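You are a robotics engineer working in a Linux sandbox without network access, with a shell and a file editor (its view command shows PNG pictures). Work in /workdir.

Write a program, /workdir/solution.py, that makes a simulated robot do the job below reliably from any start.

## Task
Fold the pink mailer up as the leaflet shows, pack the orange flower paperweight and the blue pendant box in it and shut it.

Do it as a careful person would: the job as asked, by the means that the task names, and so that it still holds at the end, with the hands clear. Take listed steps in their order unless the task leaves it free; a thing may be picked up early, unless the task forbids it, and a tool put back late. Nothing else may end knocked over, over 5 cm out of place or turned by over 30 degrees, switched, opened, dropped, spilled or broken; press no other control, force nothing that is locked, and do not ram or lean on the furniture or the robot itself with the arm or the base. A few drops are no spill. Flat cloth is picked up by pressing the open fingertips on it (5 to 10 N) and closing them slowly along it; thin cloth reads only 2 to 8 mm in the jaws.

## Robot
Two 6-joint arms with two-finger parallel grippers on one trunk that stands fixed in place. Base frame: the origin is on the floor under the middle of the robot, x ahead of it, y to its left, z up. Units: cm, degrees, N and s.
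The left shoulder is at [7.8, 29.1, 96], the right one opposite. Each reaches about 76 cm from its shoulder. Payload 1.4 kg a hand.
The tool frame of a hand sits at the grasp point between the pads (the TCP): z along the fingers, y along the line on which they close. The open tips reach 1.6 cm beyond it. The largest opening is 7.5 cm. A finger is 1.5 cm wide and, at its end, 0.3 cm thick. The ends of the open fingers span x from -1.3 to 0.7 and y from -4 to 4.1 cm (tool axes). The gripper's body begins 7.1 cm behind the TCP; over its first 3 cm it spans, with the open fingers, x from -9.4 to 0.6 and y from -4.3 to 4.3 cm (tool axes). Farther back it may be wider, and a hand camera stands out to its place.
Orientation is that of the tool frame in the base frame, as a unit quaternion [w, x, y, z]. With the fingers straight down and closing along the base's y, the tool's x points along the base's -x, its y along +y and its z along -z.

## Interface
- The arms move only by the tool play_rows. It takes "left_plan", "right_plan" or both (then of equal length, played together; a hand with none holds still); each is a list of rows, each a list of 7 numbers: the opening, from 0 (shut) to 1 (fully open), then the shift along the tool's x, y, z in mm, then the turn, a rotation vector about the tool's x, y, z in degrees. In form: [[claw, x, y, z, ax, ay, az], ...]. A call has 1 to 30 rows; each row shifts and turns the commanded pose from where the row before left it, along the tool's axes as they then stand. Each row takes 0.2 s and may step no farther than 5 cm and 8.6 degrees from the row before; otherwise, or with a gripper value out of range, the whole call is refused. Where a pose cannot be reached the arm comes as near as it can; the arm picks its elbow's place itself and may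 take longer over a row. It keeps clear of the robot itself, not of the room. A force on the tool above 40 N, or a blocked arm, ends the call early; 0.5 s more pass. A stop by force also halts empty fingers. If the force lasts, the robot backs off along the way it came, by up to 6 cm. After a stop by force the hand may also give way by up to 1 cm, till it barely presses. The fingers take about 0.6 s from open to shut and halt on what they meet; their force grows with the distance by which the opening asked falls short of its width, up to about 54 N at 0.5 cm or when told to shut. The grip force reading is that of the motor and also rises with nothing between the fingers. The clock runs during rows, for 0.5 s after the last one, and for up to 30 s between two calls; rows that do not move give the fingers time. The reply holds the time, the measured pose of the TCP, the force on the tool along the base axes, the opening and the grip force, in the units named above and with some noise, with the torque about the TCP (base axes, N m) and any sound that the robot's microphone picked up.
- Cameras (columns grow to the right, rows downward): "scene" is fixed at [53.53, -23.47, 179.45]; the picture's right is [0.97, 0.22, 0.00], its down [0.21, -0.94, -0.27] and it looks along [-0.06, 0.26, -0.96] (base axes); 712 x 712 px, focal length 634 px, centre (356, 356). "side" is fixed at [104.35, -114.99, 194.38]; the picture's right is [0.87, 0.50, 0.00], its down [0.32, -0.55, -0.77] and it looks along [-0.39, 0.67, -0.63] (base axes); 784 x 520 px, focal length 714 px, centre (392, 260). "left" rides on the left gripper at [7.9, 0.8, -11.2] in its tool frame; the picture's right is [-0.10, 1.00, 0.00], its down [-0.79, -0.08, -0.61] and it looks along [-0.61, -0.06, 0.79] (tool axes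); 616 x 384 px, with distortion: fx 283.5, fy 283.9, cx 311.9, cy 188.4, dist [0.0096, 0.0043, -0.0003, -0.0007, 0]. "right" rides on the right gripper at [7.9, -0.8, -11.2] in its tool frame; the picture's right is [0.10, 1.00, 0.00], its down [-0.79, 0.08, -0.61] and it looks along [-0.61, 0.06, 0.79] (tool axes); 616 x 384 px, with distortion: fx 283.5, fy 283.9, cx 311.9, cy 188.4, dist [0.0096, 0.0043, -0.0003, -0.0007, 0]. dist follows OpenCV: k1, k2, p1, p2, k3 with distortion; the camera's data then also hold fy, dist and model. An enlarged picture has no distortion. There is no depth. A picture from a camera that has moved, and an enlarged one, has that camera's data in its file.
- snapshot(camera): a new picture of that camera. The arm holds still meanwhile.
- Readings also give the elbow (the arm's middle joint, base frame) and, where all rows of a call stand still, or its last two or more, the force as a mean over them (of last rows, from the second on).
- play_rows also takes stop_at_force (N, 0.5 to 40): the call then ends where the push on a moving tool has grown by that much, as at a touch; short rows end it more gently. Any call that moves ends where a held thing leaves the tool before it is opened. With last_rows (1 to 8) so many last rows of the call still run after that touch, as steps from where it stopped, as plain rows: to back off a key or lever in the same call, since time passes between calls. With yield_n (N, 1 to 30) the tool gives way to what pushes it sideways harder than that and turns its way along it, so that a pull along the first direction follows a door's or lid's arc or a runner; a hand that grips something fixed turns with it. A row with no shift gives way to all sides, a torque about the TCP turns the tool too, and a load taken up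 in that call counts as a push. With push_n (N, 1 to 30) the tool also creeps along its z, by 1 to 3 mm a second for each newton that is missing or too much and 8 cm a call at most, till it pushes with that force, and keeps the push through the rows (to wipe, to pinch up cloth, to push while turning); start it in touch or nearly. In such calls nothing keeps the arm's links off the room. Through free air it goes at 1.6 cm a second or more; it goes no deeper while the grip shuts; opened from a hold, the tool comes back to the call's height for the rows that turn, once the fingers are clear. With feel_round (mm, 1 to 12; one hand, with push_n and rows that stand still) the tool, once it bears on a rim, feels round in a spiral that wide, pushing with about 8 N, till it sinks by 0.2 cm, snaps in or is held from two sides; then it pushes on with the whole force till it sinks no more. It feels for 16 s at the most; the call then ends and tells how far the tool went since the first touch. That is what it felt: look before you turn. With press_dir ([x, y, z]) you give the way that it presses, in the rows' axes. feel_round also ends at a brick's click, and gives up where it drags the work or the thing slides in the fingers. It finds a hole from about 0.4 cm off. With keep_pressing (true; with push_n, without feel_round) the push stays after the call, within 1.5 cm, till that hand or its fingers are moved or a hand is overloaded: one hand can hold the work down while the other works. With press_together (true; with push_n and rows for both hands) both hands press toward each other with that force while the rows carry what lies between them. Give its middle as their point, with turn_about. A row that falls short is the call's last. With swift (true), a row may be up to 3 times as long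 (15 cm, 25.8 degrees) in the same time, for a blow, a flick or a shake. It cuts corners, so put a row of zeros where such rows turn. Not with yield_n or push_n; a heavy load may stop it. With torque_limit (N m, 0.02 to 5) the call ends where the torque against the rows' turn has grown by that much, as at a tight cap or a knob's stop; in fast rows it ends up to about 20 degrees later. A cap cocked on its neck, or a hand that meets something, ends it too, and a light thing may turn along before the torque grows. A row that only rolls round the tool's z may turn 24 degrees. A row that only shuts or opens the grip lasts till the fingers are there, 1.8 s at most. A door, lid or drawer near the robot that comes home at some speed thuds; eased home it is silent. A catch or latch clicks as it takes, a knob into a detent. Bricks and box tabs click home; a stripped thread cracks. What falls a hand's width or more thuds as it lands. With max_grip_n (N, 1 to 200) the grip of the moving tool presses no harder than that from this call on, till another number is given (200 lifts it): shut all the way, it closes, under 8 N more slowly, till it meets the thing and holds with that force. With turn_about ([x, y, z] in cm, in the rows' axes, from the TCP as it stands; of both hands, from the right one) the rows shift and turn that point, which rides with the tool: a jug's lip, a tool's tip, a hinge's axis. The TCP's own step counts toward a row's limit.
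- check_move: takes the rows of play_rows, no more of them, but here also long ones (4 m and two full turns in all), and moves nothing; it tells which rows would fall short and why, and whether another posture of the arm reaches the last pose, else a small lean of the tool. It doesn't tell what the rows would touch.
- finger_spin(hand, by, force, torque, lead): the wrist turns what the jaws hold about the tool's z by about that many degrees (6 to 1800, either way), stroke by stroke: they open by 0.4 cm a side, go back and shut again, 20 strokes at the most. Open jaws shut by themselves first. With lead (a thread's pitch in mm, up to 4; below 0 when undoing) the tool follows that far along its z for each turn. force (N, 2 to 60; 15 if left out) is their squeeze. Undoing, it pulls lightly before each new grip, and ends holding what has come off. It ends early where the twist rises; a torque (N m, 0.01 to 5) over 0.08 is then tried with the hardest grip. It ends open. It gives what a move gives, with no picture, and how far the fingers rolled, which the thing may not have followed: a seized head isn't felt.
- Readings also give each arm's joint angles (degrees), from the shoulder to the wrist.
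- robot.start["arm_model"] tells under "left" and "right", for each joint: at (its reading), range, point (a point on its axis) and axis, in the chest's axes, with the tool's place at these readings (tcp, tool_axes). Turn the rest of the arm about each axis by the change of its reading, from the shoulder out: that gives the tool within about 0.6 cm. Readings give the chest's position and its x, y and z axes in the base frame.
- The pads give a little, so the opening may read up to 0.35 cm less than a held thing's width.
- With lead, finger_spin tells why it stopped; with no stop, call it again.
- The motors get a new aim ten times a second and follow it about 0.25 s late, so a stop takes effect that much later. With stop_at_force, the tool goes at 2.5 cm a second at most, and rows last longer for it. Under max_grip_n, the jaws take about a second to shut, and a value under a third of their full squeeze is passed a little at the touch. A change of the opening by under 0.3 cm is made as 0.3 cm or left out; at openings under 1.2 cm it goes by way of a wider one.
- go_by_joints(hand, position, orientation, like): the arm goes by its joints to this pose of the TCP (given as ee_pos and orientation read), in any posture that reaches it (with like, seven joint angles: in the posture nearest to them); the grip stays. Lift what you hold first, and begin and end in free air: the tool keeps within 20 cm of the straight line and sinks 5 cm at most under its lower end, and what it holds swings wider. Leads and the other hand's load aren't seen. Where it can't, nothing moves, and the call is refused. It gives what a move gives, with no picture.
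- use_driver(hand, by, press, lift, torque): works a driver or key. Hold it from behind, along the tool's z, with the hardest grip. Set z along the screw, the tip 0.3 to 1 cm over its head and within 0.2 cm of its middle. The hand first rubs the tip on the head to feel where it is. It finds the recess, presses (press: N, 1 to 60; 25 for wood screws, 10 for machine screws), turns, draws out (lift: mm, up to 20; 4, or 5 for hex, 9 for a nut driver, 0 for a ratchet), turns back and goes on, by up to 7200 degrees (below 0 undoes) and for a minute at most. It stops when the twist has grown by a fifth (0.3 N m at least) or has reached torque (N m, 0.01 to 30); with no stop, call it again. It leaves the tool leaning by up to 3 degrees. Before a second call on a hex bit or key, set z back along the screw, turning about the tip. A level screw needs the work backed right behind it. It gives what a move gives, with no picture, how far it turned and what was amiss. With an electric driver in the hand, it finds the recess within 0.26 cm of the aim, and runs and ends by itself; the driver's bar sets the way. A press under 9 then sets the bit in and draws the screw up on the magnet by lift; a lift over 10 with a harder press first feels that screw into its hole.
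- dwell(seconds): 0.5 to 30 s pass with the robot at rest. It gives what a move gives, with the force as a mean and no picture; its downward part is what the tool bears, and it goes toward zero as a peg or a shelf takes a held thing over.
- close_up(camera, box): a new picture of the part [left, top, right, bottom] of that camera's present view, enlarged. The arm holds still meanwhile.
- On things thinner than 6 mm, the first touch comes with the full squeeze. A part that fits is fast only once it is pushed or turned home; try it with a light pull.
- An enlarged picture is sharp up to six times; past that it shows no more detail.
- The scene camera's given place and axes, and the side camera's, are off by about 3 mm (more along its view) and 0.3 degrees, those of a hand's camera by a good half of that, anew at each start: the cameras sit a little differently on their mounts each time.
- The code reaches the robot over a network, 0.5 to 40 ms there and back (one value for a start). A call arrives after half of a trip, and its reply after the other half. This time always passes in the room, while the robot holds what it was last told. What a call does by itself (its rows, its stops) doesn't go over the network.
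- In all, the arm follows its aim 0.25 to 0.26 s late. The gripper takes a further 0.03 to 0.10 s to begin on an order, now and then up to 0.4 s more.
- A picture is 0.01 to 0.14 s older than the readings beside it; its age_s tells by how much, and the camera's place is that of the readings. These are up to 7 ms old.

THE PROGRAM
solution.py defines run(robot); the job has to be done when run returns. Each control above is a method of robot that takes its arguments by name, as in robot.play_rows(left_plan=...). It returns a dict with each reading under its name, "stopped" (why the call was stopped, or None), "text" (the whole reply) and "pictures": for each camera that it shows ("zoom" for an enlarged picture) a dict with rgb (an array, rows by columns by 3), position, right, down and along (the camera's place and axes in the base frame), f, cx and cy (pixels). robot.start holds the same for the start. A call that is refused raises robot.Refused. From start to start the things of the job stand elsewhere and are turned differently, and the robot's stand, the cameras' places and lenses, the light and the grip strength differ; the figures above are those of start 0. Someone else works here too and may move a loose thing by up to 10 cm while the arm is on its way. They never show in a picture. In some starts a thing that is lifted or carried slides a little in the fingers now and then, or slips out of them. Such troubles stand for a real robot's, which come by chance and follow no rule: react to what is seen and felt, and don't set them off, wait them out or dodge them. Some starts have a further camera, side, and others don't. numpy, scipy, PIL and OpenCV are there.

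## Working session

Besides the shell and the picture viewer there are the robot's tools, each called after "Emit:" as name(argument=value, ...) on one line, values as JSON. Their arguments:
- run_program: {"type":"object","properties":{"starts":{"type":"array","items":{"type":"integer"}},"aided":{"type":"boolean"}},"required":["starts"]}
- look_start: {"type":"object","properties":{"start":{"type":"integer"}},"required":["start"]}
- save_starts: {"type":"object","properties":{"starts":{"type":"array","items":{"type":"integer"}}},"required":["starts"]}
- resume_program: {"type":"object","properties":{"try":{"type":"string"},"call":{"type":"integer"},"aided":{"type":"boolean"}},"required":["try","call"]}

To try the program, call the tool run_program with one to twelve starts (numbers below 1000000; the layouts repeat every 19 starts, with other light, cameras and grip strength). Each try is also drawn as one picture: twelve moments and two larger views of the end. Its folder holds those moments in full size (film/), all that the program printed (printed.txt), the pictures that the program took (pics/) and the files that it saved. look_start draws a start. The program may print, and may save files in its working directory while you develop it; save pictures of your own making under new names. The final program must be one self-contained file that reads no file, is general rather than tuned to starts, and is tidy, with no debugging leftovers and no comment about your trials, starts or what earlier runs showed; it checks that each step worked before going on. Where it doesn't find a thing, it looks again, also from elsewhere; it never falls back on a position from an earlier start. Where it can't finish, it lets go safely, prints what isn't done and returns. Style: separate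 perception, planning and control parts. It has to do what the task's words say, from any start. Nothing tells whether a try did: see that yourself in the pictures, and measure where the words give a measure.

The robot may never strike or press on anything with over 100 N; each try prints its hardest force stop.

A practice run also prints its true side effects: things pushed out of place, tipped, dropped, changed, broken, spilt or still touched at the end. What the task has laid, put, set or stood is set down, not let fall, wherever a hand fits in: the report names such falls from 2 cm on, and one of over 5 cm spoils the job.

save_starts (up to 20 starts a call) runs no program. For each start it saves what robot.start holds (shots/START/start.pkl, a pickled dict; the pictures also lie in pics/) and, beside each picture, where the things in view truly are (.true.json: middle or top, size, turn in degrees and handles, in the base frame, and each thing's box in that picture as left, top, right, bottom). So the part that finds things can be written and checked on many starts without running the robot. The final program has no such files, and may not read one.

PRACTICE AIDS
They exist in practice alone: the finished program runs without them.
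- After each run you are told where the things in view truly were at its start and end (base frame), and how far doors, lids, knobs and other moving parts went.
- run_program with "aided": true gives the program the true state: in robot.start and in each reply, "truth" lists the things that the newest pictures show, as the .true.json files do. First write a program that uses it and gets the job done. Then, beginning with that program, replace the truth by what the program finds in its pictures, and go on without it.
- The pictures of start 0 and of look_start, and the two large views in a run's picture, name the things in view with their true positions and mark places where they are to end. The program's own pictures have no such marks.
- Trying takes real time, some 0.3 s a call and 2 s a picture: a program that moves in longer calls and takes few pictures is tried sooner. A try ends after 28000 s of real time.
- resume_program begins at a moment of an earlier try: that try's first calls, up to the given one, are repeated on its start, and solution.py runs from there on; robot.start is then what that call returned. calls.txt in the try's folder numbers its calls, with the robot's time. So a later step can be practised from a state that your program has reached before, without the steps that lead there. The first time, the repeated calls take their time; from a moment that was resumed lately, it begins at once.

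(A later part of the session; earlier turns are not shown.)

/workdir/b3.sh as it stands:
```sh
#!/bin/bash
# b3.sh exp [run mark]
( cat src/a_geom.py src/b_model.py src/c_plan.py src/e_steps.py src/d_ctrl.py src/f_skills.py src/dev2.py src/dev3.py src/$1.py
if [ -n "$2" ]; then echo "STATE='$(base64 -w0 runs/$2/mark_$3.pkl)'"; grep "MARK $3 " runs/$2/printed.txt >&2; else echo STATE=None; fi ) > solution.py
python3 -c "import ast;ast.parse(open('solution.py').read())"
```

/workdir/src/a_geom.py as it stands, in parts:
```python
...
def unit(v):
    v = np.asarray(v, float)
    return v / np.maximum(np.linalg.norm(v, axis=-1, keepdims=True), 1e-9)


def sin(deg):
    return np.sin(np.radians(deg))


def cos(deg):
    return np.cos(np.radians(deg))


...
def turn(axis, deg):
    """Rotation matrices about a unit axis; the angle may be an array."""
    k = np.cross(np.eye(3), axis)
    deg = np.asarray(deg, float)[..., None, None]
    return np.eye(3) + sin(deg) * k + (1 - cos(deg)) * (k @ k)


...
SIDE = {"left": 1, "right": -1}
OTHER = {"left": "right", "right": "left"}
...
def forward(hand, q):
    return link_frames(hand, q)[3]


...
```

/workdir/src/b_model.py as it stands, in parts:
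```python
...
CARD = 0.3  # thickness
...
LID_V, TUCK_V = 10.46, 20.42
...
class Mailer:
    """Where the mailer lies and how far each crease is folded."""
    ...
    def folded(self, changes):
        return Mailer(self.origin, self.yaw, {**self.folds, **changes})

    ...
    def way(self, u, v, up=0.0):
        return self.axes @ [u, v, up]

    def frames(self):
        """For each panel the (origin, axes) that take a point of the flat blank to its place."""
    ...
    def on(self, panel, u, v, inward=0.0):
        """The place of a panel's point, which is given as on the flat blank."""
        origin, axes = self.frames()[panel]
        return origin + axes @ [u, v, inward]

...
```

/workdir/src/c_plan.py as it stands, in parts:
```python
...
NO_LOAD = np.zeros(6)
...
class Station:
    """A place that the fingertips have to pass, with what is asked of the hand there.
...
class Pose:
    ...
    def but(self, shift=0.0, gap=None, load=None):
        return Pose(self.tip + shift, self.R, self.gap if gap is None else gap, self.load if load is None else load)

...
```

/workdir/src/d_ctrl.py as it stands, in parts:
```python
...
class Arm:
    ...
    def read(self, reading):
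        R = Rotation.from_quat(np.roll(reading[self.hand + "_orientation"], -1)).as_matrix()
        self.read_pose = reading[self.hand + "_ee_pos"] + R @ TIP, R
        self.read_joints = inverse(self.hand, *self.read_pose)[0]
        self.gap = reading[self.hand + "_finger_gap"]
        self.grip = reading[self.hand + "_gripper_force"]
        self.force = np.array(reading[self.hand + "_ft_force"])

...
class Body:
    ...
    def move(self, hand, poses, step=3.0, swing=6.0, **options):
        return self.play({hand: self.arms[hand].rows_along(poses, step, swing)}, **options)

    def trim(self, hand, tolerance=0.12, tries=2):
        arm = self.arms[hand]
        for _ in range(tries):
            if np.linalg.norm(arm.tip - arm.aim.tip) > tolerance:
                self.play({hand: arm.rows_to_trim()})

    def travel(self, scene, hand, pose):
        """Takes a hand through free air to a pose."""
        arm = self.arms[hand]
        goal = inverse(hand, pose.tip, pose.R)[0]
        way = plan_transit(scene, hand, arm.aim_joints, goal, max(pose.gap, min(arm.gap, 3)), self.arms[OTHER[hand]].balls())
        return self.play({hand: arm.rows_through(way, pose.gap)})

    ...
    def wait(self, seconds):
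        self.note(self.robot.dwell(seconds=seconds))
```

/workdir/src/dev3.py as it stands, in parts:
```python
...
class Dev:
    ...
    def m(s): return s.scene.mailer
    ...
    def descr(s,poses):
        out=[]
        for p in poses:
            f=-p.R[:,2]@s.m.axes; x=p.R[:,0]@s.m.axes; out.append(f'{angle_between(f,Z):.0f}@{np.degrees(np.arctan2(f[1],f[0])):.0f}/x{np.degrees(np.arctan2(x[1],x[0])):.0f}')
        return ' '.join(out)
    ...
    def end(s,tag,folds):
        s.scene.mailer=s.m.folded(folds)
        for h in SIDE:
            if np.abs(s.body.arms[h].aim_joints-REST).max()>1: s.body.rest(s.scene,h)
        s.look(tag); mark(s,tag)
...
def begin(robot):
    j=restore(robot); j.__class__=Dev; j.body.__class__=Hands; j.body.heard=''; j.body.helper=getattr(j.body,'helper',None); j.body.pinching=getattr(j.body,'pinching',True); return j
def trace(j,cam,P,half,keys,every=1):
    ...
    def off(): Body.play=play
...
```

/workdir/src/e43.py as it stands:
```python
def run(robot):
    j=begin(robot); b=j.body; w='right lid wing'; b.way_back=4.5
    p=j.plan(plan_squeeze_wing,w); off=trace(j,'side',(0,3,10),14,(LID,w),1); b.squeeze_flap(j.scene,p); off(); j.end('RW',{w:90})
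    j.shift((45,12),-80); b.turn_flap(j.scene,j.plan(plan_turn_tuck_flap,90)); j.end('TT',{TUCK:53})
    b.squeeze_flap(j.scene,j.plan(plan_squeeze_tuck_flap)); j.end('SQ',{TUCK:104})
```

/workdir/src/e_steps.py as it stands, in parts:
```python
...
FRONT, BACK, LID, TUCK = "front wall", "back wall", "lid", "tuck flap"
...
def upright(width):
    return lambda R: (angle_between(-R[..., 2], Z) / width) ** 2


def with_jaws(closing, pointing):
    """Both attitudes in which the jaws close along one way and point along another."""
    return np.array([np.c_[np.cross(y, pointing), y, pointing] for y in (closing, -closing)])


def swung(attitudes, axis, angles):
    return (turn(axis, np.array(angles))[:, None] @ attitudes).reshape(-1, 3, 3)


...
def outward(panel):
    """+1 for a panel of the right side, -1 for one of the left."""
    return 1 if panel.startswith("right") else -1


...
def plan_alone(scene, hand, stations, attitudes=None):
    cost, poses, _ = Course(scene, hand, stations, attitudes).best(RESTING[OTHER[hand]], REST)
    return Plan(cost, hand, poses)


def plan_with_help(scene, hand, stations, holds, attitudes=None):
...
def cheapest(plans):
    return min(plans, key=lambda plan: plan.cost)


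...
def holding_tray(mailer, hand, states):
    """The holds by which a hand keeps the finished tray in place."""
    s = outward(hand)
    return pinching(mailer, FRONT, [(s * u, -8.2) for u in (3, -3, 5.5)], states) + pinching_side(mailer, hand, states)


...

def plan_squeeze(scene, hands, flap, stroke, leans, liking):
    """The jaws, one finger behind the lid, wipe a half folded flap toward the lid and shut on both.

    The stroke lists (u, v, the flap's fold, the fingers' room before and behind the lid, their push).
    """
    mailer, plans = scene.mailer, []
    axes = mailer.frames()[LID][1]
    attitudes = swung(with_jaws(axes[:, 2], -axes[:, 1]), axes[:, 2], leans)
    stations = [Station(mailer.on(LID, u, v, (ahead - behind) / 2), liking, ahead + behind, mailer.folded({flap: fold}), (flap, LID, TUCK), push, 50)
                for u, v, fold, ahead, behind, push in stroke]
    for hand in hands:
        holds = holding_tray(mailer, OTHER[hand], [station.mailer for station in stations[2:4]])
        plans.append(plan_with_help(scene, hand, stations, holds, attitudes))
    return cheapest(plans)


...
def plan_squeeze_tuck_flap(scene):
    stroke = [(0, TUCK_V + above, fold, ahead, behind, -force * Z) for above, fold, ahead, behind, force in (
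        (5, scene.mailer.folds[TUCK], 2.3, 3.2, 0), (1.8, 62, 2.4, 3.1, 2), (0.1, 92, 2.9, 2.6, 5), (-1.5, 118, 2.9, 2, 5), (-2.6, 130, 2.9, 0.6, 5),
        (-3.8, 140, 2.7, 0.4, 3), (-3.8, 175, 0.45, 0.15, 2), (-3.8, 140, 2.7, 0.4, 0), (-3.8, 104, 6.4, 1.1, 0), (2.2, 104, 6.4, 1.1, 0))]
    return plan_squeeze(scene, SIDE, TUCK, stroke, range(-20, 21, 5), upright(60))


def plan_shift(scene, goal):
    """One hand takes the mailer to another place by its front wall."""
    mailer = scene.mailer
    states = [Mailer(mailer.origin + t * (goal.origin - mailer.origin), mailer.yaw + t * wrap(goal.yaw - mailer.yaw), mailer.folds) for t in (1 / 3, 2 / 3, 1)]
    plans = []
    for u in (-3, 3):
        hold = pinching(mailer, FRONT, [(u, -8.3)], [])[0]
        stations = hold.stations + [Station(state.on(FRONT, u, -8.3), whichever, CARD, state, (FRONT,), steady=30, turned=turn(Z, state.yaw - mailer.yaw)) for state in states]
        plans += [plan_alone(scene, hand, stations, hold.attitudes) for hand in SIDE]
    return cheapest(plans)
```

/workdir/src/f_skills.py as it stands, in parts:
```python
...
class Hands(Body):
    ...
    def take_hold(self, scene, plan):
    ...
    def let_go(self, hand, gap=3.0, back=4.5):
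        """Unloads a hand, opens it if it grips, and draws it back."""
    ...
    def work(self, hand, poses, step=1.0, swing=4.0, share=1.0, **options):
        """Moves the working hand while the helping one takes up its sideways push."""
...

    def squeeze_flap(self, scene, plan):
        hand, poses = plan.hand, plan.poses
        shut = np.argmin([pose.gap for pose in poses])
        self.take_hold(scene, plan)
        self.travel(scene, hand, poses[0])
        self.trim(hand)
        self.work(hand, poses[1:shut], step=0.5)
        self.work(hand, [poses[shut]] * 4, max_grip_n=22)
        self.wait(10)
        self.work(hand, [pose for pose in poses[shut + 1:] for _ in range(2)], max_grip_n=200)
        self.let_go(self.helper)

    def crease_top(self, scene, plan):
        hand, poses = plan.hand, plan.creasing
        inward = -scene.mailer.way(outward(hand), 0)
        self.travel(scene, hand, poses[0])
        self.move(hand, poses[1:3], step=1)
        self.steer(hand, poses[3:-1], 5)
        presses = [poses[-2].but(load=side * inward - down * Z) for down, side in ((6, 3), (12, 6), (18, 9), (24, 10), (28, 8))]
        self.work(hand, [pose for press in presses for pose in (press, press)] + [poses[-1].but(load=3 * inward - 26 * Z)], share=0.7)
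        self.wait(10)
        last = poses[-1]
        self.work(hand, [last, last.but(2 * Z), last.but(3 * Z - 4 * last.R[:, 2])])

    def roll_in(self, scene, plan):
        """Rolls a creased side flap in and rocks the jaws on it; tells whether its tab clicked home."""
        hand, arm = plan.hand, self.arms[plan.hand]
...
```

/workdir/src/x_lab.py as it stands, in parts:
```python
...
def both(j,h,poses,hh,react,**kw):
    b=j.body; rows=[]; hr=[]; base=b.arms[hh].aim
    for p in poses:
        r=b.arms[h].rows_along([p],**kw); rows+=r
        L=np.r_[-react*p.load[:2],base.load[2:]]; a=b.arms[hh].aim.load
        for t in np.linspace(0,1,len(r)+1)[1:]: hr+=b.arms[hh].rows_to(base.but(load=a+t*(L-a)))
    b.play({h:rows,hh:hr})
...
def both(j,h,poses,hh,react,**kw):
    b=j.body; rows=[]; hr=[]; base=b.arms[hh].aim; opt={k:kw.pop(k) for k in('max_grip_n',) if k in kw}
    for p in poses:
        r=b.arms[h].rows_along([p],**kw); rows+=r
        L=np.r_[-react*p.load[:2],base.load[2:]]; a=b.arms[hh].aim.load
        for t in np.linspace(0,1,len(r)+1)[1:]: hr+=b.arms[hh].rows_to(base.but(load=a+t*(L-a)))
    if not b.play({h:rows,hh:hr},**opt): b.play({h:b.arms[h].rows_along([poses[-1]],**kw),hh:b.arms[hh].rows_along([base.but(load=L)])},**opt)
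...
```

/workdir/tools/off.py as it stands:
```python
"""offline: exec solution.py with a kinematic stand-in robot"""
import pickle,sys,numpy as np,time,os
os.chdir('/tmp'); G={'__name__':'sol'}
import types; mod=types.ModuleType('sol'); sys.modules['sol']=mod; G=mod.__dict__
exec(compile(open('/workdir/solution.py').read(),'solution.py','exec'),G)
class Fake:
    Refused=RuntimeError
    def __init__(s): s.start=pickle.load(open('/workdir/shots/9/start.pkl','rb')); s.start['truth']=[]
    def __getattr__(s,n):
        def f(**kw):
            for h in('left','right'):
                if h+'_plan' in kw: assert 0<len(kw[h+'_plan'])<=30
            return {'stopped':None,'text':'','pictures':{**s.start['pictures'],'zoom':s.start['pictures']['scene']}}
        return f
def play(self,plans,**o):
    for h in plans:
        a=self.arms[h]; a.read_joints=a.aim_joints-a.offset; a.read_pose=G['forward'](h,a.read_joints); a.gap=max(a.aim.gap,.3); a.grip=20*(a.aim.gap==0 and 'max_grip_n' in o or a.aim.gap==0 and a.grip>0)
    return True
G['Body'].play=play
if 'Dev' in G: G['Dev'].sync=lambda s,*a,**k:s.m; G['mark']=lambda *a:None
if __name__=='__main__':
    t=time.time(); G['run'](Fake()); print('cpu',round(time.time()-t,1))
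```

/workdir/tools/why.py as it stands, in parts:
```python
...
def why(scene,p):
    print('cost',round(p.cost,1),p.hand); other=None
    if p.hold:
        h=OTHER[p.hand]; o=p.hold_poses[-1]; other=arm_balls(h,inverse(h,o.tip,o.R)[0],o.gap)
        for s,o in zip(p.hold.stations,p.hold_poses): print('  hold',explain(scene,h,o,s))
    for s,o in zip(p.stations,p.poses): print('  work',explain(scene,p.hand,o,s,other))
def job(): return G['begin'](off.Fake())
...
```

```bash
cd /workdir && cat > /tmp/t.py <<'E'
import sys; sys.path.insert(0,'/workdir/tools')
from why import *
j=job(); j.scene.mailer=Mailer((45,12),-80,{**j.m.folds,'right lid wing':90,TUCK:53}); p=plan_squeeze_tuck_flap(j.scene); print(j.descr(p.poses),j.descr(p.hold_poses)); why(j.scene,p)
E
timeout 500 python3 /tmp/t.py
```

```text
20@177/x0 20@177/x-180 20@177/x-180 20@177/x-180 20@177/x-180 20@177/x-180 20@177/x-180 20@177/x-180 20@177/x-180 20@177/x-180 55@-90/x-90 55@-90/x-90 55@-90/x-90 55@-90/x-90
cost 3803.5 left
  hold spare 38 q [ 53.  30. 119. -16. 124.  28.] like 0.8 room 4.3 [(3.3, 'right inner wall', 'finger3'), (3.3, 'right outer wall', 'finger3')]
  hold spare 33 q [ 47.  45. 107. -20. 120.  24.] like 0.0 room 0.7 [(1.0, 'front wall', 'finger8'), (1.4, 'right lid wing', 'palm')]
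  hold spare 33 q [ 47.  45. 107. -20. 120.  24.] like 0.0 room 0.4 [(1.0, 'front wall', 'finger8'), (1.0, 'right lid wing', 'finger14')]
  hold spare 33 q [ 47.  45. 107. -20. 120.  24.] like 0.0 room 0.4 [(1.0, 'front wall', 'finger8'), (1.0, 'right lid wing', 'finger14')]
  work spare 8 q [  9.  37.  66.  71.  71. 110.] like 0.1 room 6.8 [(6.7, 'tuck flap', 'finger13'), (7.1, 'left lid wing', 'finger7')] arms 5.9
  work spare 12 q [ 18.  45.  53.  73.  72. -60.] like 0.1 room 5.5 [(5.5, 'tuck flap', 'finger11'), (6.9, 'left lid wing', 'finger3')] arms 4.2
  work spare 15 q [ 19.  43.  60.  68.  72. -60.] like 0.1 room 6.2 [(6.1, 'tuck flap', 'finger11'), (6.3, 'left lid wing', 'finger5')] arms 3.4
  work spare 16 q [ 19.  43.  65.  63.  72. -60.] like 0.1 room 5.2 [(5.2, 'lid', 'finger11'), (5.2, 'tuck flap', 'finger11')] arms 2.9
  work spare 18 q [ 19.  41.  70.  60.  72. -59.] like 0.1 room 3.4 [(3.6, 'lid', 'finger11'), (3.6, 'tuck flap', 'finger11')] arms 2.2
  work spare 19 q [ 19.  41.  72.  57.  72. -59.] like 0.1 room 2.1 [(2.4, 'lid', 'finger11'), (2.4, 'tuck flap', 'finger11')] arms 2.0
  work spare 18 q [ 19.  44.  68.  59.  72. -60.] like 0.1 room 2.0 [(2.3, 'lid', 'finger11'), (2.3, 'tuck flap', 'finger11')] arms 3.0
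  work spare 19 q [ 19.  41.  72.  57.  72. -59.] like 0.1 room 2.1 [(2.4, 'lid', 'finger11'), (2.4, 'tuck flap', 'finger11')] arms 2.0
  work spare 21 q [ 20.  38.  77.  55.  72. -58.] like 0.1 room 2.5 [(2.8, 'lid', 'finger11'), (2.8, 'tuck flap', 'finger11')] arms 0.1
  work spare 17 q [ 20.  37.  66.  68.  72. -58.] like 0.1 room 8.7 [(7.3, 'left lid wing', 'finger3'), (8.0, 'right lid wing', 'finger4')] arms 1.6
```

```bash
cd /workdir && sed -i 's/stroke, range(-20, 21, 5), upright(60))/stroke, range(-35, 36, 5), upright(60))/' src/e_steps.py && sed -i 's/(45,12)/(44,12)/' src/e43.py && ./b3.sh e43 075_start9 TRLW && timeout 300 python3 tools/off.py | grep plan
```

```text
plan_squeeze_wing ('right lid wing',) right 24.9 50@1/x-1 50@1/x-1 50@1/x-1 | 20@-179/x180
plan_shift  right 2.4 30@-1/x0 30@5/x6 | 
plan_turn_tuck_flap (90,) right 16.6 80@0/x-6 82@-6/x73 90@-10/x80 | 20@-179/x180
plan_squeeze_tuck_flap () left 21.9 30@178/x-179 30@178/x-179 30@178/x-179 30@178/x-179 | 50@-0/x0MARK TRLW call 439 t 0
```

Emit:
resume_program(try="075_start9", call=439, aided=true)

```text
start 9: the program crashed; ended at 960 s after 53 calls; force stops 0; side effects: none; picture: runs/077_start9/film.png
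truly, at the start (base frame, cm): pink mailer middle [41.8, 21.4, 74.1], turned -86.0 degrees; orange flower paperweight middle [52.8, -17.4, 76.2], turned -56.0 degrees; pink mailer inside top [42.2, 21.4, 74.3], turned -86.0 degrees; blue pendant box middle [61.5, -11.5, 76.1], turned -51.0 degrees; pink mailer front wall middle [34.1, 20.8, 74.1], turned to 0.0 degrees (shut 90.0, open 0.0); pink mailer left front ear middle [33.4, 31.5, 74.1], turned to -0.0 degrees (shut 90.0, open 0.0); pink mailer right front ear middle [35.0, 10.1, 74.1], turned to -0.0 degrees (shut 90.0, open 0.0); pink mailer left outer wall middle [41.0, 32.8, 74.1], turned to -0.0 degrees (shut 90.0, open 0.0); pink mailer right outer wall middle [42.7, 9.9, 74.1], turned to -0.0 degrees (shut 90.0, open 0.0); pink mailer left wall top middle [40.8, 35.8, 74.1], turned to -0.0 degrees (shut 90.0, open 0.0); pink mailer back wall middle [49.6, 21.9, 74.1], turned to -0.0 degrees (shut 90.0, open 0.0); pink mailer left inner wall middle [40.6, 38.7, 74.1], turned to -0.0 degrees (shut 90.0, open 0.0); pink mailer right wall top middle [42.9, 6.9, 74.1], turned to -0.0 degrees (shut 90.0, open 0.0); pink mailer left back ear middle [48.7, 32.6, 74.1], turned to 0.0 degrees (shut 90.0, open 0.0); pink mailer right back ear middle [50.3, 11.2, 74.1], turned to 0.0 degrees (shut 90.0, open 0.0); pink mailer right inner wall middle [43.1, 4.0, 74.1], turned to -0.0 degrees (shut 90.0, open 0.0)
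truly, at the end (base frame, cm): pink mailer middle [44.2, 12.1, 74.1], turned -79.0 degrees; orange flower paperweight middle [52.8, -17.4, 76.2], turned -56.0 degrees; blue pendant box middle [61.5, -11.5, 76.1], turned -51.0 degrees; pink mailer tuck flap middle [47.2, 12.7, 90.8], turned to 49.6 degrees (shut 90.0, open 0.0); pink mailer left lid wing middle [45.7, 20.3, 84.5], turned to 89.5 degrees (shut 90.0, open 0.0); pink mailer left wall top middle [42.5, 20.5, 79.5], turned to 81.9 degrees (shut 90.0, open 0.0); pink mailer lid middle [49.1, 13.1, 84.4], turned to 1.5 degrees (shut 90.0, open 0.0); pink mailer left front ear middle [39.7, 19.9, 76.7], turned to 89.4 degrees (shut 90.0, open 0.0); pink mailer left outer wall middle [42.5, 20.8, 76.8], turned to 89.5 degrees (shut 90.0, open 0.0); pink mailer left inner wall middle [42.6, 20.1, 77.0], turned to 97.3 degrees (shut 90.0, open 0.0); pink mailer right lid wing middle [48.7, 5.2, 84.5], turned to 89.9 degrees (shut 90.0, open 0.0); pink mailer front wall middle [39.1, 11.1, 76.8], turned to 90.0 degrees (shut 90.0, open 0.0); pink mailer back wall middle [49.2, 13.1, 76.8], turned to 90.1 degrees (shut 90.0, open 0.0); pink mailer right wall top middle [45.8, 3.8, 79.5], turned to 84.7 degrees (shut 90.0, open 0.0)
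truly, parts that move: pink mailer front wall turns from 90 (shut) to 0 (open) degrees: 0 at the start, 0 to 90 on the way, 90 at the end; pink mailer left front ear turns from 90 (shut) to 0 (open) degrees: -0 at the start, -0 to 89.4 on the way, 89.4 at the end; pink mailer right front ear turns from 90 (shut) to 0 (open) degrees: -0 at the start, -0 to -0 on the way, -0 at the end; pink mailer left outer wall turns from 90 (shut) to 0 (open) degrees: -0 at the start, -0 to 89.5 on the way, 89.5 at the end; pink mailer right outer wall turns from 90 (shut) to 0 (open) degrees: -0 at the start, -0 to 89.5 on the way, 89.5 at the end; pink mailer left wall top turns from 90 (shut) to 0 (open) degrees: -0 at the start, -0 to 81.9 on the way, 81.9 at the end; pink mailer back wall turns from 90 (shut) to 0 (open) degrees: -0 at the start, -0 to 90.4 on the way, 90.1 at the end; pink mailer left inner wall turns from 90 (shut) to 0 (open) degrees: -0 at the start, -0 to 97.3 on the way, 97.3 at the end
14] R [ 33.52 -11.58  38.09] moved [-0.1  0. ] 1 gaps 0.28 3.51
  447 l [-1.0, 62.8] L [-2.98 -5.47  3.09] R [ 33.52 -11.58  38.1 ] moved [-0.1  0. ] 1 gaps 0.28 3.51
  449 r [-1.0, 62.8] L [-2.98 -5.47  3.08] R [14.07  3.91 12.87] moved [-0.1  0. ] 1 gaps 0.28 4.02
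  451 r [-1.0, 62.8] L [-2.98 -5.47  3.08] R [13.6   4.24 13.09] moved [-0.1  0. ] 1 gaps 0.28 4.02
  453 r [-1.0, 62.8] L [-2.98 -5.47  3.08] R [13.57  5.05 13.64] moved [-0.1  0. ] 1 gaps 0.28 4.02
  455 rl [0.9, 141.0] L [-2.88 -5.46  3.14] R [ 4.82  3.89 11.78] moved [0. 0.] 1 gaps 0.28 2.94
  457 rl [1.3, 150.9] L [-3.08 -5.38  3.08] R [ 4.87  4.18 11.78] moved [0. 0.] 1 gaps 0.28 2.18
  460 rl [0.7, 89.9] L [-3.2  -5.34  3.05] R [11.31  3.61 16.28] moved [0. 0.] 1 gaps 0.25 7.5
  462 l [0.7, 89.9] L [-3.03 -5.13  3.29] R [11.29  3.62 16.32] moved [0. 0.] 1 gaps 2.95 7.5
  464 l [0.7, 89.9] L [-4.33 -4.84  7.67] R [11.25  3.65 16.41] moved [0. 0.] 1 gaps 2.95 7.5
RW | moved [0. 0.] 1.0 tilt 0 FW=90 BW=90 RFE=89 RBE=89 ROW=90 RWT=85 RIW=94 RLW=90 LFE=89 LBE=89 LOW=90 LWT=82 LIW=97 LLW=90
MARK RW call 467 t 0
plan_shift  right 2.2 30@-0/x0 30@5/x5 | 
S | moved [0.03 0.2 ] 0.0 tilt 0 FW=90 BW=90 RFE=89 RBE=89 ROW=90 RWT=85 RIW=94 RLW=90 LFE=89 LBE=89 LOW=90 LWT=82 LIW=97 LLW=90
MARK S call 475 t 0
plan_turn_tuck_flap (90,) right 23.1 80@-0/x5 82@-6/x74 90@-10/x80 | 10@-179/x180
TT | moved [-0.1   0.02] 1.0 tilt 0 FW=90 BW=90 L=2 TF=50 RFE=89 RBE=89 ROW=90 RWT=85 RIW=94 RLW=90 LFE=89 LBE=89 LOW=90 LWT=82 LIW=97 LLW=90
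MARK TT call 492 t 0
plan_squeeze_tuck_flap () left 164.5 30@-177/x179 30@-177/x179 30@-177/x179 30@-177/x179 | 50@-0/x0
Traceback (most recent call last):
  File "solution.py", line 1309, in run
    b.squeeze_flap(j.scene,j.plan(plan_squeeze_tuck_flap)); j.end('SQ',{TUCK:104})
                           ~~~~~~^^^^^^^^^^^^^^^^^^^^^^^^
  File "solution.py", line 1277, in plan
    p=f(s.scene,*a); print(f.__name__,a if f is not plan_shift else '',p.hand,round(p.cost,1),s.descr(p.poses[::3]),'|',s.descr(p.hold_poses[-1:]) if p.hold else ''); assert p.cost<limit; return p
                                                                                                                                                                              ^^^^^^^^^^^^
AssertionError
```

```bash
cd /workdir && ./b3.sh e43 077_start9 TT; cat > /tmp/t.py <<'E'
import sys; sys.path.insert(0,'/workdir/tools')
from why import *
j=job(); p=plan_squeeze_tuck_flap(j.scene); print(j.descr(p.poses),j.descr(p.hold_poses)); why(j.scene,p)
E
timeout 500 python3 /tmp/t.py
```

```text
30@-177/x179 30@-177/x179 30@-177/x179 30@-177/x179 30@-177/x179 30@-177/x179 30@-177/x179 30@-177/x179 30@-177/x179 30@-177/x179 50@-0/x0 50@-0/x0 50@-0/x0 50@-0/x0
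cost 164.5 left
  hold spare 29 q [ 31.  39.  96.  23.  44. -61.] like 1.2 room 3.0 [(3.3, 'right lid wing', 'finger10'), (3.4, 'right outer wall', 'finger3')]
  hold spare 28 q [ 37.  47.  93.  12.  47. -53.] like 0.0 room -0.1 [(0.5, 'right lid wing', 'palm'), (0.7, 'right inner wall', 'finger8')]
  hold spare 28 q [ 37.  47.  93.  12.  47. -53.] like 0.0 room -0.5 [(0.1, 'tuck flap', 'palm'), (0.5, 'right lid wing', 'palm')]
  hold spare 28 q [ 37.  47.  93.  12.  47. -53.] like 0.0 room -0.1 [(0.5, 'right lid wing', 'palm'), (0.7, 'right inner wall', 'finger8')]
  work spare 18 q [ 16.  32.  69.  63.  64. -60.] like 0.3 room 7.6 [(7.4, 'tuck flap', 'finger11'), (8.1, 'left lid wing', 'finger3')] arms 5.2
  work spare 21 q [ 16.  33.  76.  56.  64. -60.] like 0.3 room 5.0 [(5.0, 'tuck flap', 'finger11'), (6.3, 'left lid wing', 'finger5')] arms 3.6
  work spare 23 q [ 16.  32.  81.  51.  64. -60.] like 0.3 room 4.4 [(5.0, 'lid', 'cam'), (5.5, 'left lid wing', 'finger8')] arms 3.0
  work spare 24 q [ 16.  32.  84.  48.  64. -60.] like 0.3 room 3.6 [(4.2, 'lid', 'cam'), (4.8, 'left lid wing', 'finger8')] arms 2.7
  work spare 26 q [ 17.  31.  88.  45.  64. -59.] like 0.3 room 2.9 [(3.2, 'lid', 'finger11'), (3.2, 'tuck flap', 'finger11')] arms 2.6
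  work spare 26 q [ 16.  32.  89.  42.  64. -59.] like 0.3 room 1.6 [(2.0, 'lid', 'finger11'), (2.0, 'tuck flap', 'finger11')] arms 2.4
  work spare 25 q [ 16.  34.  86.  44.  64. -60.] like 0.3 room 1.5 [(1.9, 'lid', 'finger11'), (1.9, 'tuck flap', 'finger11')] arms 2.9
  work spare 26 q [ 16.  32.  89.  42.  64. -59.] like 0.3 room 1.6 [(2.0, 'lid', 'finger11'), (2.0, 'tuck flap', 'finger11')] arms 2.4
  work spare 28 q [ 17.  29.  94.  40.  65. -58.] like 0.3 room 2.1 [(2.4, 'lid', 'finger11'), (2.4, 'tuck flap', 'finger11')] arms 1.4
  work spare 25 q [ 18.  26.  85.  52.  65. -58.] like 0.3 room 6.9 [(6.9, 'left lid wing', 'finger3'), (7.5, 'lid', 'cam')] arms 2.5MARK TT call 492 t 0
```

```bash
cd /workdir && python3 - <<'E'
s=open('src/e_steps.py').read()
a=s.index('def plan_squeeze('); b=s.index('def plan_shift(')
s=s[:a]+'''def astride_lid(mailer, flap, stroke):
    """Stations at which one finger is behind the lid and the other before it, on a flap.

    The stroke lists (u, v, the lid's fold, the flap's fold, the fingers' room before and behind the lid, their push).
    """
    stations = []
    for u, v, lid, fold, ahead, behind, push in stroke:
        state, turned = mailer.folded({LID: lid, flap: fold}), turn(mailer.way(1, 0), lid - mailer.folds[LID])
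        stations.append(Station(state.on(LID, u, v, (ahead - behind) / 2), upright(70), ahead + behind, state, (flap, LID, TUCK), push, 50, turned))
    return stations


def along_lid(mailer, leans):
    axes = mailer.frames()[LID][1]
    return swung(with_jaws(axes[:, 2], -axes[:, 1]), axes[:, 2], leans)


def plan_squeeze_wing(scene, wing):
    """The jaws wipe a half folded wing toward the lid and shut on both."""
    mailer, s, hand = scene.mailer, outward(wing), wing.split()[0]
    inward, start = mailer.way(-s, 0), mailer.folds[wing]
    stations = astride_lid(mailer, wing, [(s * u, v, mailer.folds[LID], fold, ahead, behind, force * inward) for u, v, fold, ahead, behind, force in (
        (13.5, 18.5, start, 2.4, 1.6, 0), (12.2, 16.3, start, 2.4, 1.6, 0), (8.4, 16.3, 90, 2.4, 1.1, 3), (6.6, 16.3, 122, 2.6, 0.6, 3.5),
        (5.1, 16.3, 135, 2.7, 0.4, 3), (5.1, 16.3, 150, 2.1, 0.15, 1), (5.1, 16.3, 90, 5.2, 2.3, 0), (11, 22, 90, 5.2, 2.3, 0))])
    attitudes = along_lid(mailer, s * np.arange(-55, -14, 5))
    leading = np.maximum(-attitudes[..., 2] @ inward, -(attitudes[..., 2] * cos(40) + attitudes[..., 0] * sin(40)) @ inward)
    plan = plan_with_help(scene, hand, stations, holding_tray(mailer, OTHER[hand], [stations[3].mailer]), attitudes[leading < 0.1])
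    plan.shut, plan.held = 5, 5
    return plan


def plan_squeeze_tuck_flap(scene, tipped=62):
    """The jaws wipe the half folded tuck flap toward the lid, shut on both, and tip the lid forward."""
    mailer = scene.mailer
    lid, rest = mailer.folds[LID], max(0.6 * tipped, mailer.folds[LID])
    along = -mailer.frames()[LID][1][:, 1]
    stroke = [(0, TUCK_V + above, lid, fold, ahead, behind, force * along) for above, fold, ahead, behind, force in (
        (5, mailer.folds[TUCK], 2.3, 3.2, 0), (1.8, 62, 2.4, 3.1, 2), (0.1, 92, 2.9, 2.6, 5), (-1.5, 118, 2.9, 2, 5),
        (-2.6, 130, 2.9, 0.6, 5), (-3.8, 140, 2.7, 0.4, 3), (-3.8, 170, 0.8, -0.8, 2))]
    stroke += [(0, TUCK_V - 3.8, angle, 170, 0.8, -0.8, -4 * Z) for angle in np.linspace(lid, tipped, 5)[1:]]
    stroke += [(0, TUCK_V + above, rest, fold, ahead, behind, NO_LOAD) for above, fold, ahead, behind in (
        (-3.8, 170, 0.8, -0.8), (-3.8, 140, 2.8, 0.5), (-3.8, 104, 5.4, 1.1), (2, 104, 5.4, 1.1))]
    plan = cheapest(plan_alone(scene, hand, astride_lid(mailer, TUCK, stroke), along_lid(mailer, range(-35, 36, 5))) for hand in SIDE)
    plan.shut, plan.held = 6, 10
    return plan


def plan_shut(scene):
    """One fingertip presses the lid down while the other keeps the tuck flap in, till that is behind the front wall."""
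    mailer, across = scene.mailer, scene.mailer.way(1, 0)
    lid, tuck = mailer.folds[LID], min(mailer.folds[TUCK], 104)
    stations = []
    for angle, fold, lean, above, force in ((lid, tuck - 22, None, 4, 0), (lid, tuck - 22, None, 0, 0), (max(54, lid), tuck - 20, None, 0, 2), (max(59, lid), 130, None, 0, 2.5),
                                            (max(72, lid), 130, None, 0, 3), (78, 90, 5, 0, 3), (90, 90, -6, 0, 5), (90, 90, -6, 4, 0)):
        state = mailer.folded({LID: angle, TUCK: fold})
        heel, toe = state.on(LID, 0, TUCK_V - 3.7, -CARD / 2), state.on(TUCK, 0, TUCK_V + 2.3, -CARD / 2)
        lean = np.degrees(np.arcsin(unit(heel - toe)[2])) if lean is None else lean
        gap, turned = np.linalg.norm(toe - heel), turn(across, lean)
        place = heel + turned @ mailer.way(0, -gap / 2) + above * Z
        stations.append(Station(place, upright(70), gap, mailer.folded({LID: angle}), (LID, TUCK, FRONT), -force * Z, 50, turned))
    attitudes = swung(with_jaws(mailer.way(0, 1), -Z), mailer.way(0, 1), range(-24, 25, 6))
    return cheapest(plan_alone(scene, hand, stations, attitudes) for hand in SIDE)


'''+s[b:]
open('src/e_steps.py','w').write(s)
s=open('src/f_skills.py').read()
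a=s.index('    def squeeze_flap('); b=s.index('    def crease_top(')
s=s[:a]+'''    def squeeze_flap(self, scene, plan):
        hand, poses = plan.hand, plan.poses
        if plan.hold:
            self.take_hold(scene, plan)
        self.travel(scene, hand, poses[0])
        self.trim(hand)
        self.work(hand, poses[1:plan.shut], step=0.5)
        self.work(hand, [poses[plan.shut]] * 3 + poses[plan.shut:plan.held + 1], step=0.6, swing=3, max_grip_n=25)
        self.wait(10)
        self.work(hand, [pose for pose in poses[plan.held + 1:] for _ in range(2)], max_grip_n=200)
        if plan.hold:
            self.let_go(self.helper)

    def shut_lid(self, scene, plan):
        hand, poses = plan.hand, plan.poses
        self.travel(scene, hand, poses[0])
        self.trim(hand)
        self.heard = ""
        for pose in poses[1:-1]:
            self.move(hand, [pose], step=0.4, swing=3)
        for force in (10, 18):
            self.move(hand, [poses[-2].but(load=-force * Z)] * 2)
        self.wait(10)
        self.move(hand, [poses[-2].but(load=NO_LOAD), poses[-1]])

'''+s[b:]
open('src/f_skills.py','w').write(s)
E
cat > src/e43.py <<'E'
def run(robot):
    j=begin(robot); b=j.body
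    p=j.plan(plan_squeeze_tuck_flap); off=trace(j,'side',(0,1,8),14,(LID,TUCK,'left lid wing','right lid wing'),1); b.squeeze_flap(j.scene,p); off(); j.end('SQ',{TUCK:104,LID:38})
    p=j.plan(plan_shut); off=trace(j,'side',(0,1,6),12,(LID,TUCK),1); b.shut_lid(j.scene,p); off(); print(b.heard); j.end('SH',{TUCK:90,LID:90})
E
./b3.sh e43 077_start9 TT;  timeout 300 python3 tools/off.py
```

```text
plan_squeeze_tuck_flap () left 5.7 20@-176/x179 20@-176/x179 20@-176/x179 50@-116/x165 42@-121/x168 | 
  493 l [1.5, 49.6, 89.5, 89.9] L [ 0.    5.17 20.43] R [ 38.75 -18.56  38.05] moved [0. 0.] 0 gaps 5.5 3.51
  494 l [1.5, 49.6, 89.5, 89.9] L [-0.    3.82 11.59] R [ 38.75 -18.56  38.05] moved [0. 0.] 0 gaps 3.1 3.51
  495 l [1.5, 49.6, 89.5, 89.9] L [-0.   -0.68  7.64] R [ 38.75 -18.56  38.05] moved [0. 0.] 0 gaps 0.3 3.51
TEXT 496 ['']
  497 l [1.5, 49.6, 89.5, 89.9] L [-0.   -3.82 13.67] R [ 38.75 -18.56  38.05] moved [0. 0.] 0 gaps 6.5 3.51
plan_shut () left 3765.5 32@140/x9 26@-159/x176 25@167/x-177 | MARK TT call 492 t 0
Traceback (most recent call last):
  File "/workdir/tools/off.py", line 22, in <module>
    t=time.time(); G['run'](Fake()); print('cpu',round(time.time()-t,1))
                   ~~~~~~~~^^^^^^^^
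  File "solution.py", line 1352, in run
    p=j.plan(plan_shut); off=trace(j,'side',(0,1,6),12,(LID,TUCK),1); b.shut_lid(j.scene,p); off(); print(b.heard); j.end('SH',{TUCK:90,LID:90})
  File "solution.py", line 1321, in plan
    p=f(s.scene,*a); print(f.__name__,a if f is not plan_shift else '',p.hand,round(p.cost,1),s.descr(p.poses[::3]),'|',s.descr(p.hold_poses[-1:]) if p.hold else ''); assert p.cost<limit; return p
                                                                                                                                                                              ^^^^^^^^^^^^
AssertionError
```

```bash
cd /workdir && python3 - <<'E'
s=open('src/e_steps.py').read()
a=s.index('    lid, tuck = mailer.folds[LID], min('); b=s.index('    attitudes = swung(with_jaws(mailer.way(0, 1), -Z)')
s=s[:a]+'''    start, stations = mailer.folds[LID], []
    for angle, lean, gap, above, force in ((start, 0, 6, 4, 0), (start, 0, 6, 0, 0), (54, 0, 5, 0, 2), (59, 8, 2.9, 0, 2.5), (72, 21, 2.9, 0, 3),
                                           (78, 5, 4.5, 0, 3), (90, -3, 4.7, 0, 5), (90, -3, 4.7, 4, 0)):
        state, turned = mailer.folded({LID: max(angle, start)}), turn(across, lean)
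        place = state.on(LID, 0, TUCK_V - 3.7, -CARD / 2) + turned @ mailer.way(0, -gap / 2) + above * Z
        stations.append(Station(place, upright(70), gap, state, (LID, TUCK, FRONT), -force * Z, 50, turned))
'''+s[b:]
open('src/e_steps.py','w').write(s)
E
./b3.sh e43 077_start9 TT;  timeout 300 python3 tools/off.py; cat > /tmp/t.py <<'E'
import sys; sys.path.insert(0,'/workdir/tools')
from why import *
j=job(); m=j.m.folded({LID:72,TUCK:130}); print((m.on(LID,0,TUCK_V-3.7,-.15)-m.origin)@m.axes,(m.on(TUCK,0,TUCK_V+2.3,-.15)-m.origin)@m.axes)
j.scene.mailer=j.m.folded({LID:38,TUCK:104}); p=plan_shut(j.scene); print(j.descr(p.poses)); why(j.scene,p)
E
timeout 500 python3 /tmp/t.py
```

```text
plan_squeeze_tuck_flap () left 5.7 20@-176/x179 20@-176/x179 20@-176/x179 50@-116/x165 42@-121/x168 | 
  493 l [1.5, 49.6, 89.5, 89.9] L [ 0.    5.17 20.43] R [ 38.75 -18.56  38.05] moved [0. 0.] 0 gaps 5.5 3.51
  494 l [1.5, 49.6, 89.5, 89.9] L [-0.    3.82 11.59] R [ 38.75 -18.56  38.05] moved [0. 0.] 0 gaps 3.1 3.51
  495 l [1.5, 49.6, 89.5, 89.9] L [-0.   -0.68  7.64] R [ 38.75 -18.56  38.05] moved [0. 0.] 0 gaps 0.3 3.51
TEXT 496 ['']
  497 l [1.5, 49.6, 89.5, 89.9] L [-0.   -3.82 13.67] R [ 38.75 -18.56  38.05] moved [0. 0.] 0 gaps 6.5 3.51
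plan_shut () left 0.5 0@0/x180 8@-90/x180 3@90/x180 | 
  498 l [1.5, 49.6] L [ 0.   -1.6  14.48] R [ 38.75 -18.56  38.05] moved [0. 0.] 0 gaps 6 3.51
  499 l [1.5, 49.6] L [ 0.   -1.6  10.48] R [ 38.75 -18.56  38.05] moved [0. 0.] 0 gaps 6 3.51
  500 l [1.5, 49.6] L [ 0.   -2.34  9.25] R [ 38.75 -18.56  38.05] moved [0. 0.] 0 gaps 5 3.51
  501 l [1.5, 49.6] L [ 0.   -1.59  8.6 ] R [ 38.75 -18.56  38.05] moved [0. 0.] 0 gaps 2.9 3.51
  502 l [1.5, 49.6] L [-0.   -2.12  7.01] R [ 38.75 -18.56  38.05] moved [0. 0.] 0 gaps 2.9 3.51
  503 l [1.5, 49.6] L [ 0.  -3.2  6.7] R [ 38.75 -18.56  38.05] moved [0. 0.] 0 gaps 4.5 3.51
  504 l [1.5, 49.6] L [ 0.   -3.47  5.72] R [ 38.75 -18.56  38.05] moved [0. 0.] 0 gaps 4.7 3.51
  505 l [1.5, 49.6] L [ 0.   -3.47  5.72] R [ 38.75 -18.56  38.05] moved [0. 0.] 0 gaps 4.7 3.51
  506 l [1.5, 49.6] L [ 0.   -3.47  5.72] R [ 38.75 -18.56  38.05] moved [0. 0.] 0 gaps 4.7 3.51
TEXT 507 ['']
  508 l [1.5, 49.6] L [-0.   -3.47  9.72] R [ 38.75 -18.56  38.05] moved [0. 0.] 0 gaps 4.7 3.51

cpu 0.4
[-0.   -0.77  7.53] [-0.   -3.61  6.33]
0@0/x180 0@0/x180 0@0/x180 8@-90/x180 21@-90/x-180 5@-90/x180 3@90/x180 3@90/x180
cost 0.5 left
  work spare 17 q [ 31.  39.  71.  71.  90. -48.] like 0.0 room 4.4 [(5.0, 'right lid wing', 'palm'), (6.6, 'left lid wing', 'cam')]
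  work spare 21 q [ 31.  40.  77.  63.  90. -48.] like 0.0 room 2.3 [(2.9, 'right lid wing', 'palm'), (4.5, 'left lid wing', 'cam')]
  work spare 23 q [ 32.  40.  81.  59.  90. -47.] like 0.0 room 3.1 [(3.7, 'right lid wing', 'palm'), (4.9, 'lid', 'finger11')]
  work spare 26 q [ 33.  36.  89.  49.  96. -46.] like 0.0 room 2.5 [(3.1, 'right lid wing', 'palm'), (4.1, 'lid', 'finger11')]
  work spare 33 q [ 38.  31. 105.  30. 106. -43.] like 0.1 room 2.5 [(3.1, 'right lid wing', 'palm'), (4.1, 'lid', 'finger11')]
  work spare 27 q [ 34.  37.  91.  48.  94. -45.] like 0.0 room 5.0 [(4.6, 'right lid wing', 'finger10'), (5.6, 'lid', 'finger12')]
  work spare 24 q [ 32.  43.  84.  55.  88. -47.] like 0.0 room 6.3 [(5.7, 'back wall', 'finger3'), (5.9, 'right lid wing', 'finger7')]
  work spare 22 q [ 32.  40.  80.  63.  88. -47.] like 0.0 room 9.0 [(8.1, 'front wall', 'finger8'), (8.1, 'lid', 'finger8')]MARK TT call 492 t 0
```

Emit:
resume_program(try="077_start9", call=492, aided=true)

```text
start 9: the program ran to its end; ended at 1025 s after 42 calls; force stops 0; side effects: none; picture: runs/078_start9/film.png
truly, at the start (base frame, cm): pink mailer middle [41.8, 21.4, 74.1], turned -86.0 degrees; orange flower paperweight middle [52.8, -17.4, 76.2], turned -56.0 degrees; pink mailer inside top [42.2, 21.4, 74.3], turned -86.0 degrees; blue pendant box middle [61.5, -11.5, 76.1], turned -51.0 degrees; pink mailer front wall middle [34.1, 20.8, 74.1], turned to 0.0 degrees (shut 90.0, open 0.0); pink mailer left front ear middle [33.4, 31.5, 74.1], turned to -0.0 degrees (shut 90.0, open 0.0); pink mailer right front ear middle [35.0, 10.1, 74.1], turned to -0.0 degrees (shut 90.0, open 0.0); pink mailer left outer wall middle [41.0, 32.8, 74.1],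 turned to -0.0 degrees (shut 90.0, open 0.0); pink mailer right outer wall middle [42.7, 9.9, 74.1], turned to -0.0 degrees (shut 90.0, open 0.0); pink mailer left wall top middle [40.8, 35.8, 74.1], turned to -0.0 degrees (shut 90.0, open 0.0); pink mailer back wall middle [49.6, 21.9, 74.1], turned to -0.0 degrees (shut 90.0, open 0.0); pink mailer left inner wall middle [40.6, 38.7, 74.1], turned to -0.0 degrees (shut 90.0, open 0.0); pink mailer right wall top middle [42.9, 6.9, 74.1], turned to -0.0 degrees (shut 90.0, open 0.0); pink mailer left back ear middle [48.7, 32.6, 74.1], turned to 0.0 degrees (shut 90.0, open 0.0); pink mailer right back ear middle [50.3, 11.2, 74.1], turned to 0.0 degrees (shut 90.0, open 0.0); pink mailer right inner wall middle [43.1, 4.0, 74.1], turned to -0.0 degrees (shut 90.0, open 0.0)
truly, at the end (base frame, cm): pink mailer middle [45.4, 11.6, 74.1], turned -77.0 degrees; orange flower paperweight middle [52.8, -17.4, 76.2], turned -56.0 degrees; blue pendant box middle [61.5, -11.5, 76.1], turned -51.0 degrees; pink mailer left lid wing middle [43.4, 19.1, 80.6], turned to 89.4 degrees (shut 90.0, open 0.0); pink mailer left wall top middle [43.5, 19.9, 79.5], turned to 81.9 degrees (shut 90.0, open 0.0); pink mailer tuck flap middle [41.4, 10.7, 82.6], turned to 103.7 degrees (shut 90.0, open 0.0); pink mailer lid middle [46.2, 11.8, 82.1], turned to 56.2 degrees (shut 90.0, open 0.0); pink mailer left outer wall middle [43.4, 20.3, 76.8], turned to 89.5 degrees (shut 90.0, open 0.0); pink mailer left inner wall middle [43.6, 19.6, 77.0], turned to 97.2 degrees (shut 90.0, open 0.0); pink mailer front wall middle [40.4, 10.5, 76.8], turned to 89.4 degrees (shut 90.0, open 0.0); pink mailer right lid wing middle [46.9,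 4.1, 80.6], turned to 89.8 degrees (shut 90.0, open 0.0); pink mailer back wall middle [50.4, 12.8, 76.8], turned to 91.3 degrees (shut 90.0, open 0.0)
truly, parts that move: pink mailer front wall turns from 90 (shut) to 0 (open) degrees: 0 at the start, 0 to 90 on the way, 89.4 at the end; pink mailer left front ear turns from 90 (shut) to 0 (open) degrees: -0 at the start, -0 to 89.4 on the way, 89.4 at the end; pink mailer right front ear turns from 90 (shut) to 0 (open) degrees: -0 at the start, -0 to -0 on the way, -0 at the end; pink mailer left outer wall turns from 90 (shut) to 0 (open) degrees: -0 at the start, -0 to 89.5 on the way, 89.5 at the end; pink mailer right outer wall turns from 90 (shut) to 0 (open) degrees: -0 at the start, -0 to 89.5 on the way, 89.5 at the end; pink mailer left wall top turns from 90 (shut) to 0 (open) degrees: -0 at the start, -0 to 81.9 on the way, 81.9 at the end; pink mailer back wall turns from 90 (shut) to 0 (open) degrees: -0 at the start, -0 to 91.5 on the way, 91.3 at the end; pink mailer left inner wall turns from 90 (shut) to 0 (open) degrees: -0 at the start, -0 to 97.3 on the way, 97.2 at the end
plan_squeeze_tuck_flap () left 5.7 20@-176/x179 20@-176/x179 20@-176/x179 50@-116/x165 42@-121/x168 | 
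  494 l [1.5, 49.6, 89.5, 89.9] L [ 0.    4.82 20.27] R [ 38.87 -19.35  37.88] moved [0. 0.] 0 gaps 5.47 3.51
  496 l [1.5, 49.6, 89.5, 89.9] L [ 0.29  5.3  20.63] R [ 38.87 -19.35  37.89] moved [0. 0.] 0 gaps 5.47 3.51
  498 l [1.5, 49.6, 89.5, 89.9] L [ 0.26  5.31 20.65] R [ 38.87 -19.35  37.89] moved [0. 0.] 0 gaps 5.47 3.51
  500 l [2.8, 144.1, 89.5, 89.9] L [-0.14  3.17 11.48] R [ 38.9  -19.29  37.94] moved [-0.02 -0.1 ] 0 gaps 3.05 3.51
  502 l [62.2, 172.0, 89.5, 89.9] L [ 0.16 -0.57  7.46] R [ 38.77 -18.94  37.99] moved [ 0.12 -0.43] 0 gaps 0.81 3.51
  505 l [36.7, 103.9, 89.5, 89.8] L [-0.03 -5.02 14.02] R [ 38.14 -21.28  38.09] moved [0.44 1.24] 1 gaps 6.52 3.51
SQ | moved [0.44 1.24] 1.0 tilt 0 FW=90 BW=91 L=37 TF=104 RFE=89 RBE=89 ROW=90 RWT=85 RIW=94 RLW=90 LFE=89 LBE=89 LOW=90 LWT=82 LIW=97 LLW=90
MARK SQ call 507 t 0
plan_shut () left 0.6 6@180/x180 10@-127/x179 7@154/x-180 | 
  509 l [36.7, 103.9] L [ 0.24 -2.02 14.59] R [ 38.14 -21.28  38.15] moved [0. 0.] 0 gaps 6.02 3.51
  511 l [36.7, 103.9] L [ 0.57 -1.36 14.6 ] R [ 38.15 -21.29  38.15] moved [0. 0.] 0 gaps 6.02 3.51
  513 l [36.7, 103.9] L [ 0.2  -1.62 14.19] R [ 38.15 -21.29  38.15] moved [0. 0.] 0 gaps 6.02 3.51
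  515 l [36.7, 103.9] L [ 0.04 -1.68 10.75] R [ 38.15 -21.3   38.17] moved [0. 0.] 0 gaps 6.02 3.51
  517 l [53.2, 103.7] L [ 0.13 -2.19  9.02] R [ 38.19 -21.1   38.17] moved [-0.04 -0.2 ] 0 gaps 5.03 3.51
  519 l [52.7, 138.2] L [ 0.02 -1.61  9.21] R [ 37.19 -22.15  38.18] moved [ 0.21 -0.45] 2 gaps 2.81 3.51
  521 l [66.1, 137.9] L [ 0.16 -2.29  7.69] R [ 37.62 -21.72  38.19] moved [ 0.15 -0.24] 1 gaps 2.79 3.51
  523 l [74.4, 105.1] L [ 0.13 -2.78  6.78] R [ 37.66 -22.04  38.19] moved [0.12 0.08] 1 gaps 4.47 3.51
  525 l [86.8, 103.4] L [ 0.07 -3.07  5.81] R [ 37.66 -22.04  38.2 ] moved [0.12 0.08] 1 gaps 4.77 3.51
  527 l [91.5, 103.2] L [ 0.05 -3.12  5.3 ] R [ 37.66 -22.04  38.2 ] moved [0.12 0.08] 1 gaps 4.77 3.51
  529 l [91.5, 103.2] L [ 0.07 -3.12  5.15] R [ 37.68 -22.05  38.19] moved [0.12 0.08] 1 gaps 4.77 3.51
  532 l [56.2, 103.7] L [-0.13 -2.83  9.47] R [ 37.54 -21.83  38.23] moved [ 0.27 -0.16] 1 gaps 4.77 3.51

SH | moved [ 0.27 -0.16] 1.0 tilt 0 FW=89 BW=91 L=56 TF=104 RFE=89 RBE=89 ROW=90 RWT=85 RIW=94 RLW=90 LFE=89 LBE=89 LOW=90 LWT=82 LIW=97 LLW=89
MARK SH call 534 t 0
```

```bash
cd /workdir && python3 - <<'E'
s=open('src/e_steps.py').read()
s=s.replace("(-2.6, 130, 2.9, 0.6, 5), (-3.8, 140, 2.7, 0.4, 3), (-3.8, 170, 0.8, -0.8, 2))]","(-2.6, 130, 2.9, 0.6, 5), (-3.0, 134, 3.2, 0.3, 3), (-3.0, 134, 3.2, 0.2, 2))]")
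s=s.replace("[(0, TUCK_V - 3.8, angle, 170, 0.8, -0.8, -4 * Z)","[(0, TUCK_V - 3.0, angle, 134, 3.2, 0.2, -3 * Z)")
s=s.replace("(-3.8, 170, 0.8, -0.8), (-3.8, 140, 2.8, 0.5), (-3.8, 104, 5.4, 1.1), (2, 104, 5.4, 1.1))]","(-3.0, 134, 3.2, 0.2), (-3.0, 90, 5.4, 1.1), (2, 84, 5.4, 1.1))]")
s=s.replace("((start, 0, 6, 4, 0), (start, 0, 6, 0, 0), (54, 0, 5, 0, 2), (59, 8, 2.9, 0, 2.5), (72, 21, 2.9, 0, 3),","((start, 0, 7, 5, 0), (start, 0, 7, 0, 0), (54, 0, 6, 0, 2), (59, 10, 3.3, 0, 2.5), (73, 22, 3.3, 0, 3),")
open('src/e_steps.py','w').write(s)
E
sed -i "s/{TUCK:104,LID:38}/{TUCK:84,LID:38}/" src/e43.py; ./b3.sh e43 077_start9 TT;  timeout 300 python3 tools/off.py | grep plan
```

```text
plan_squeeze_tuck_flap () left 4.7 25@-177/x179 25@-177/x179 25@-177/x179 52@-123/x161 44@-128/x164 | 
plan_shut () left 0.6 6@-180/x180 12@-121/x179 7@154/x-180 | MARK TT call 492 t 0
```

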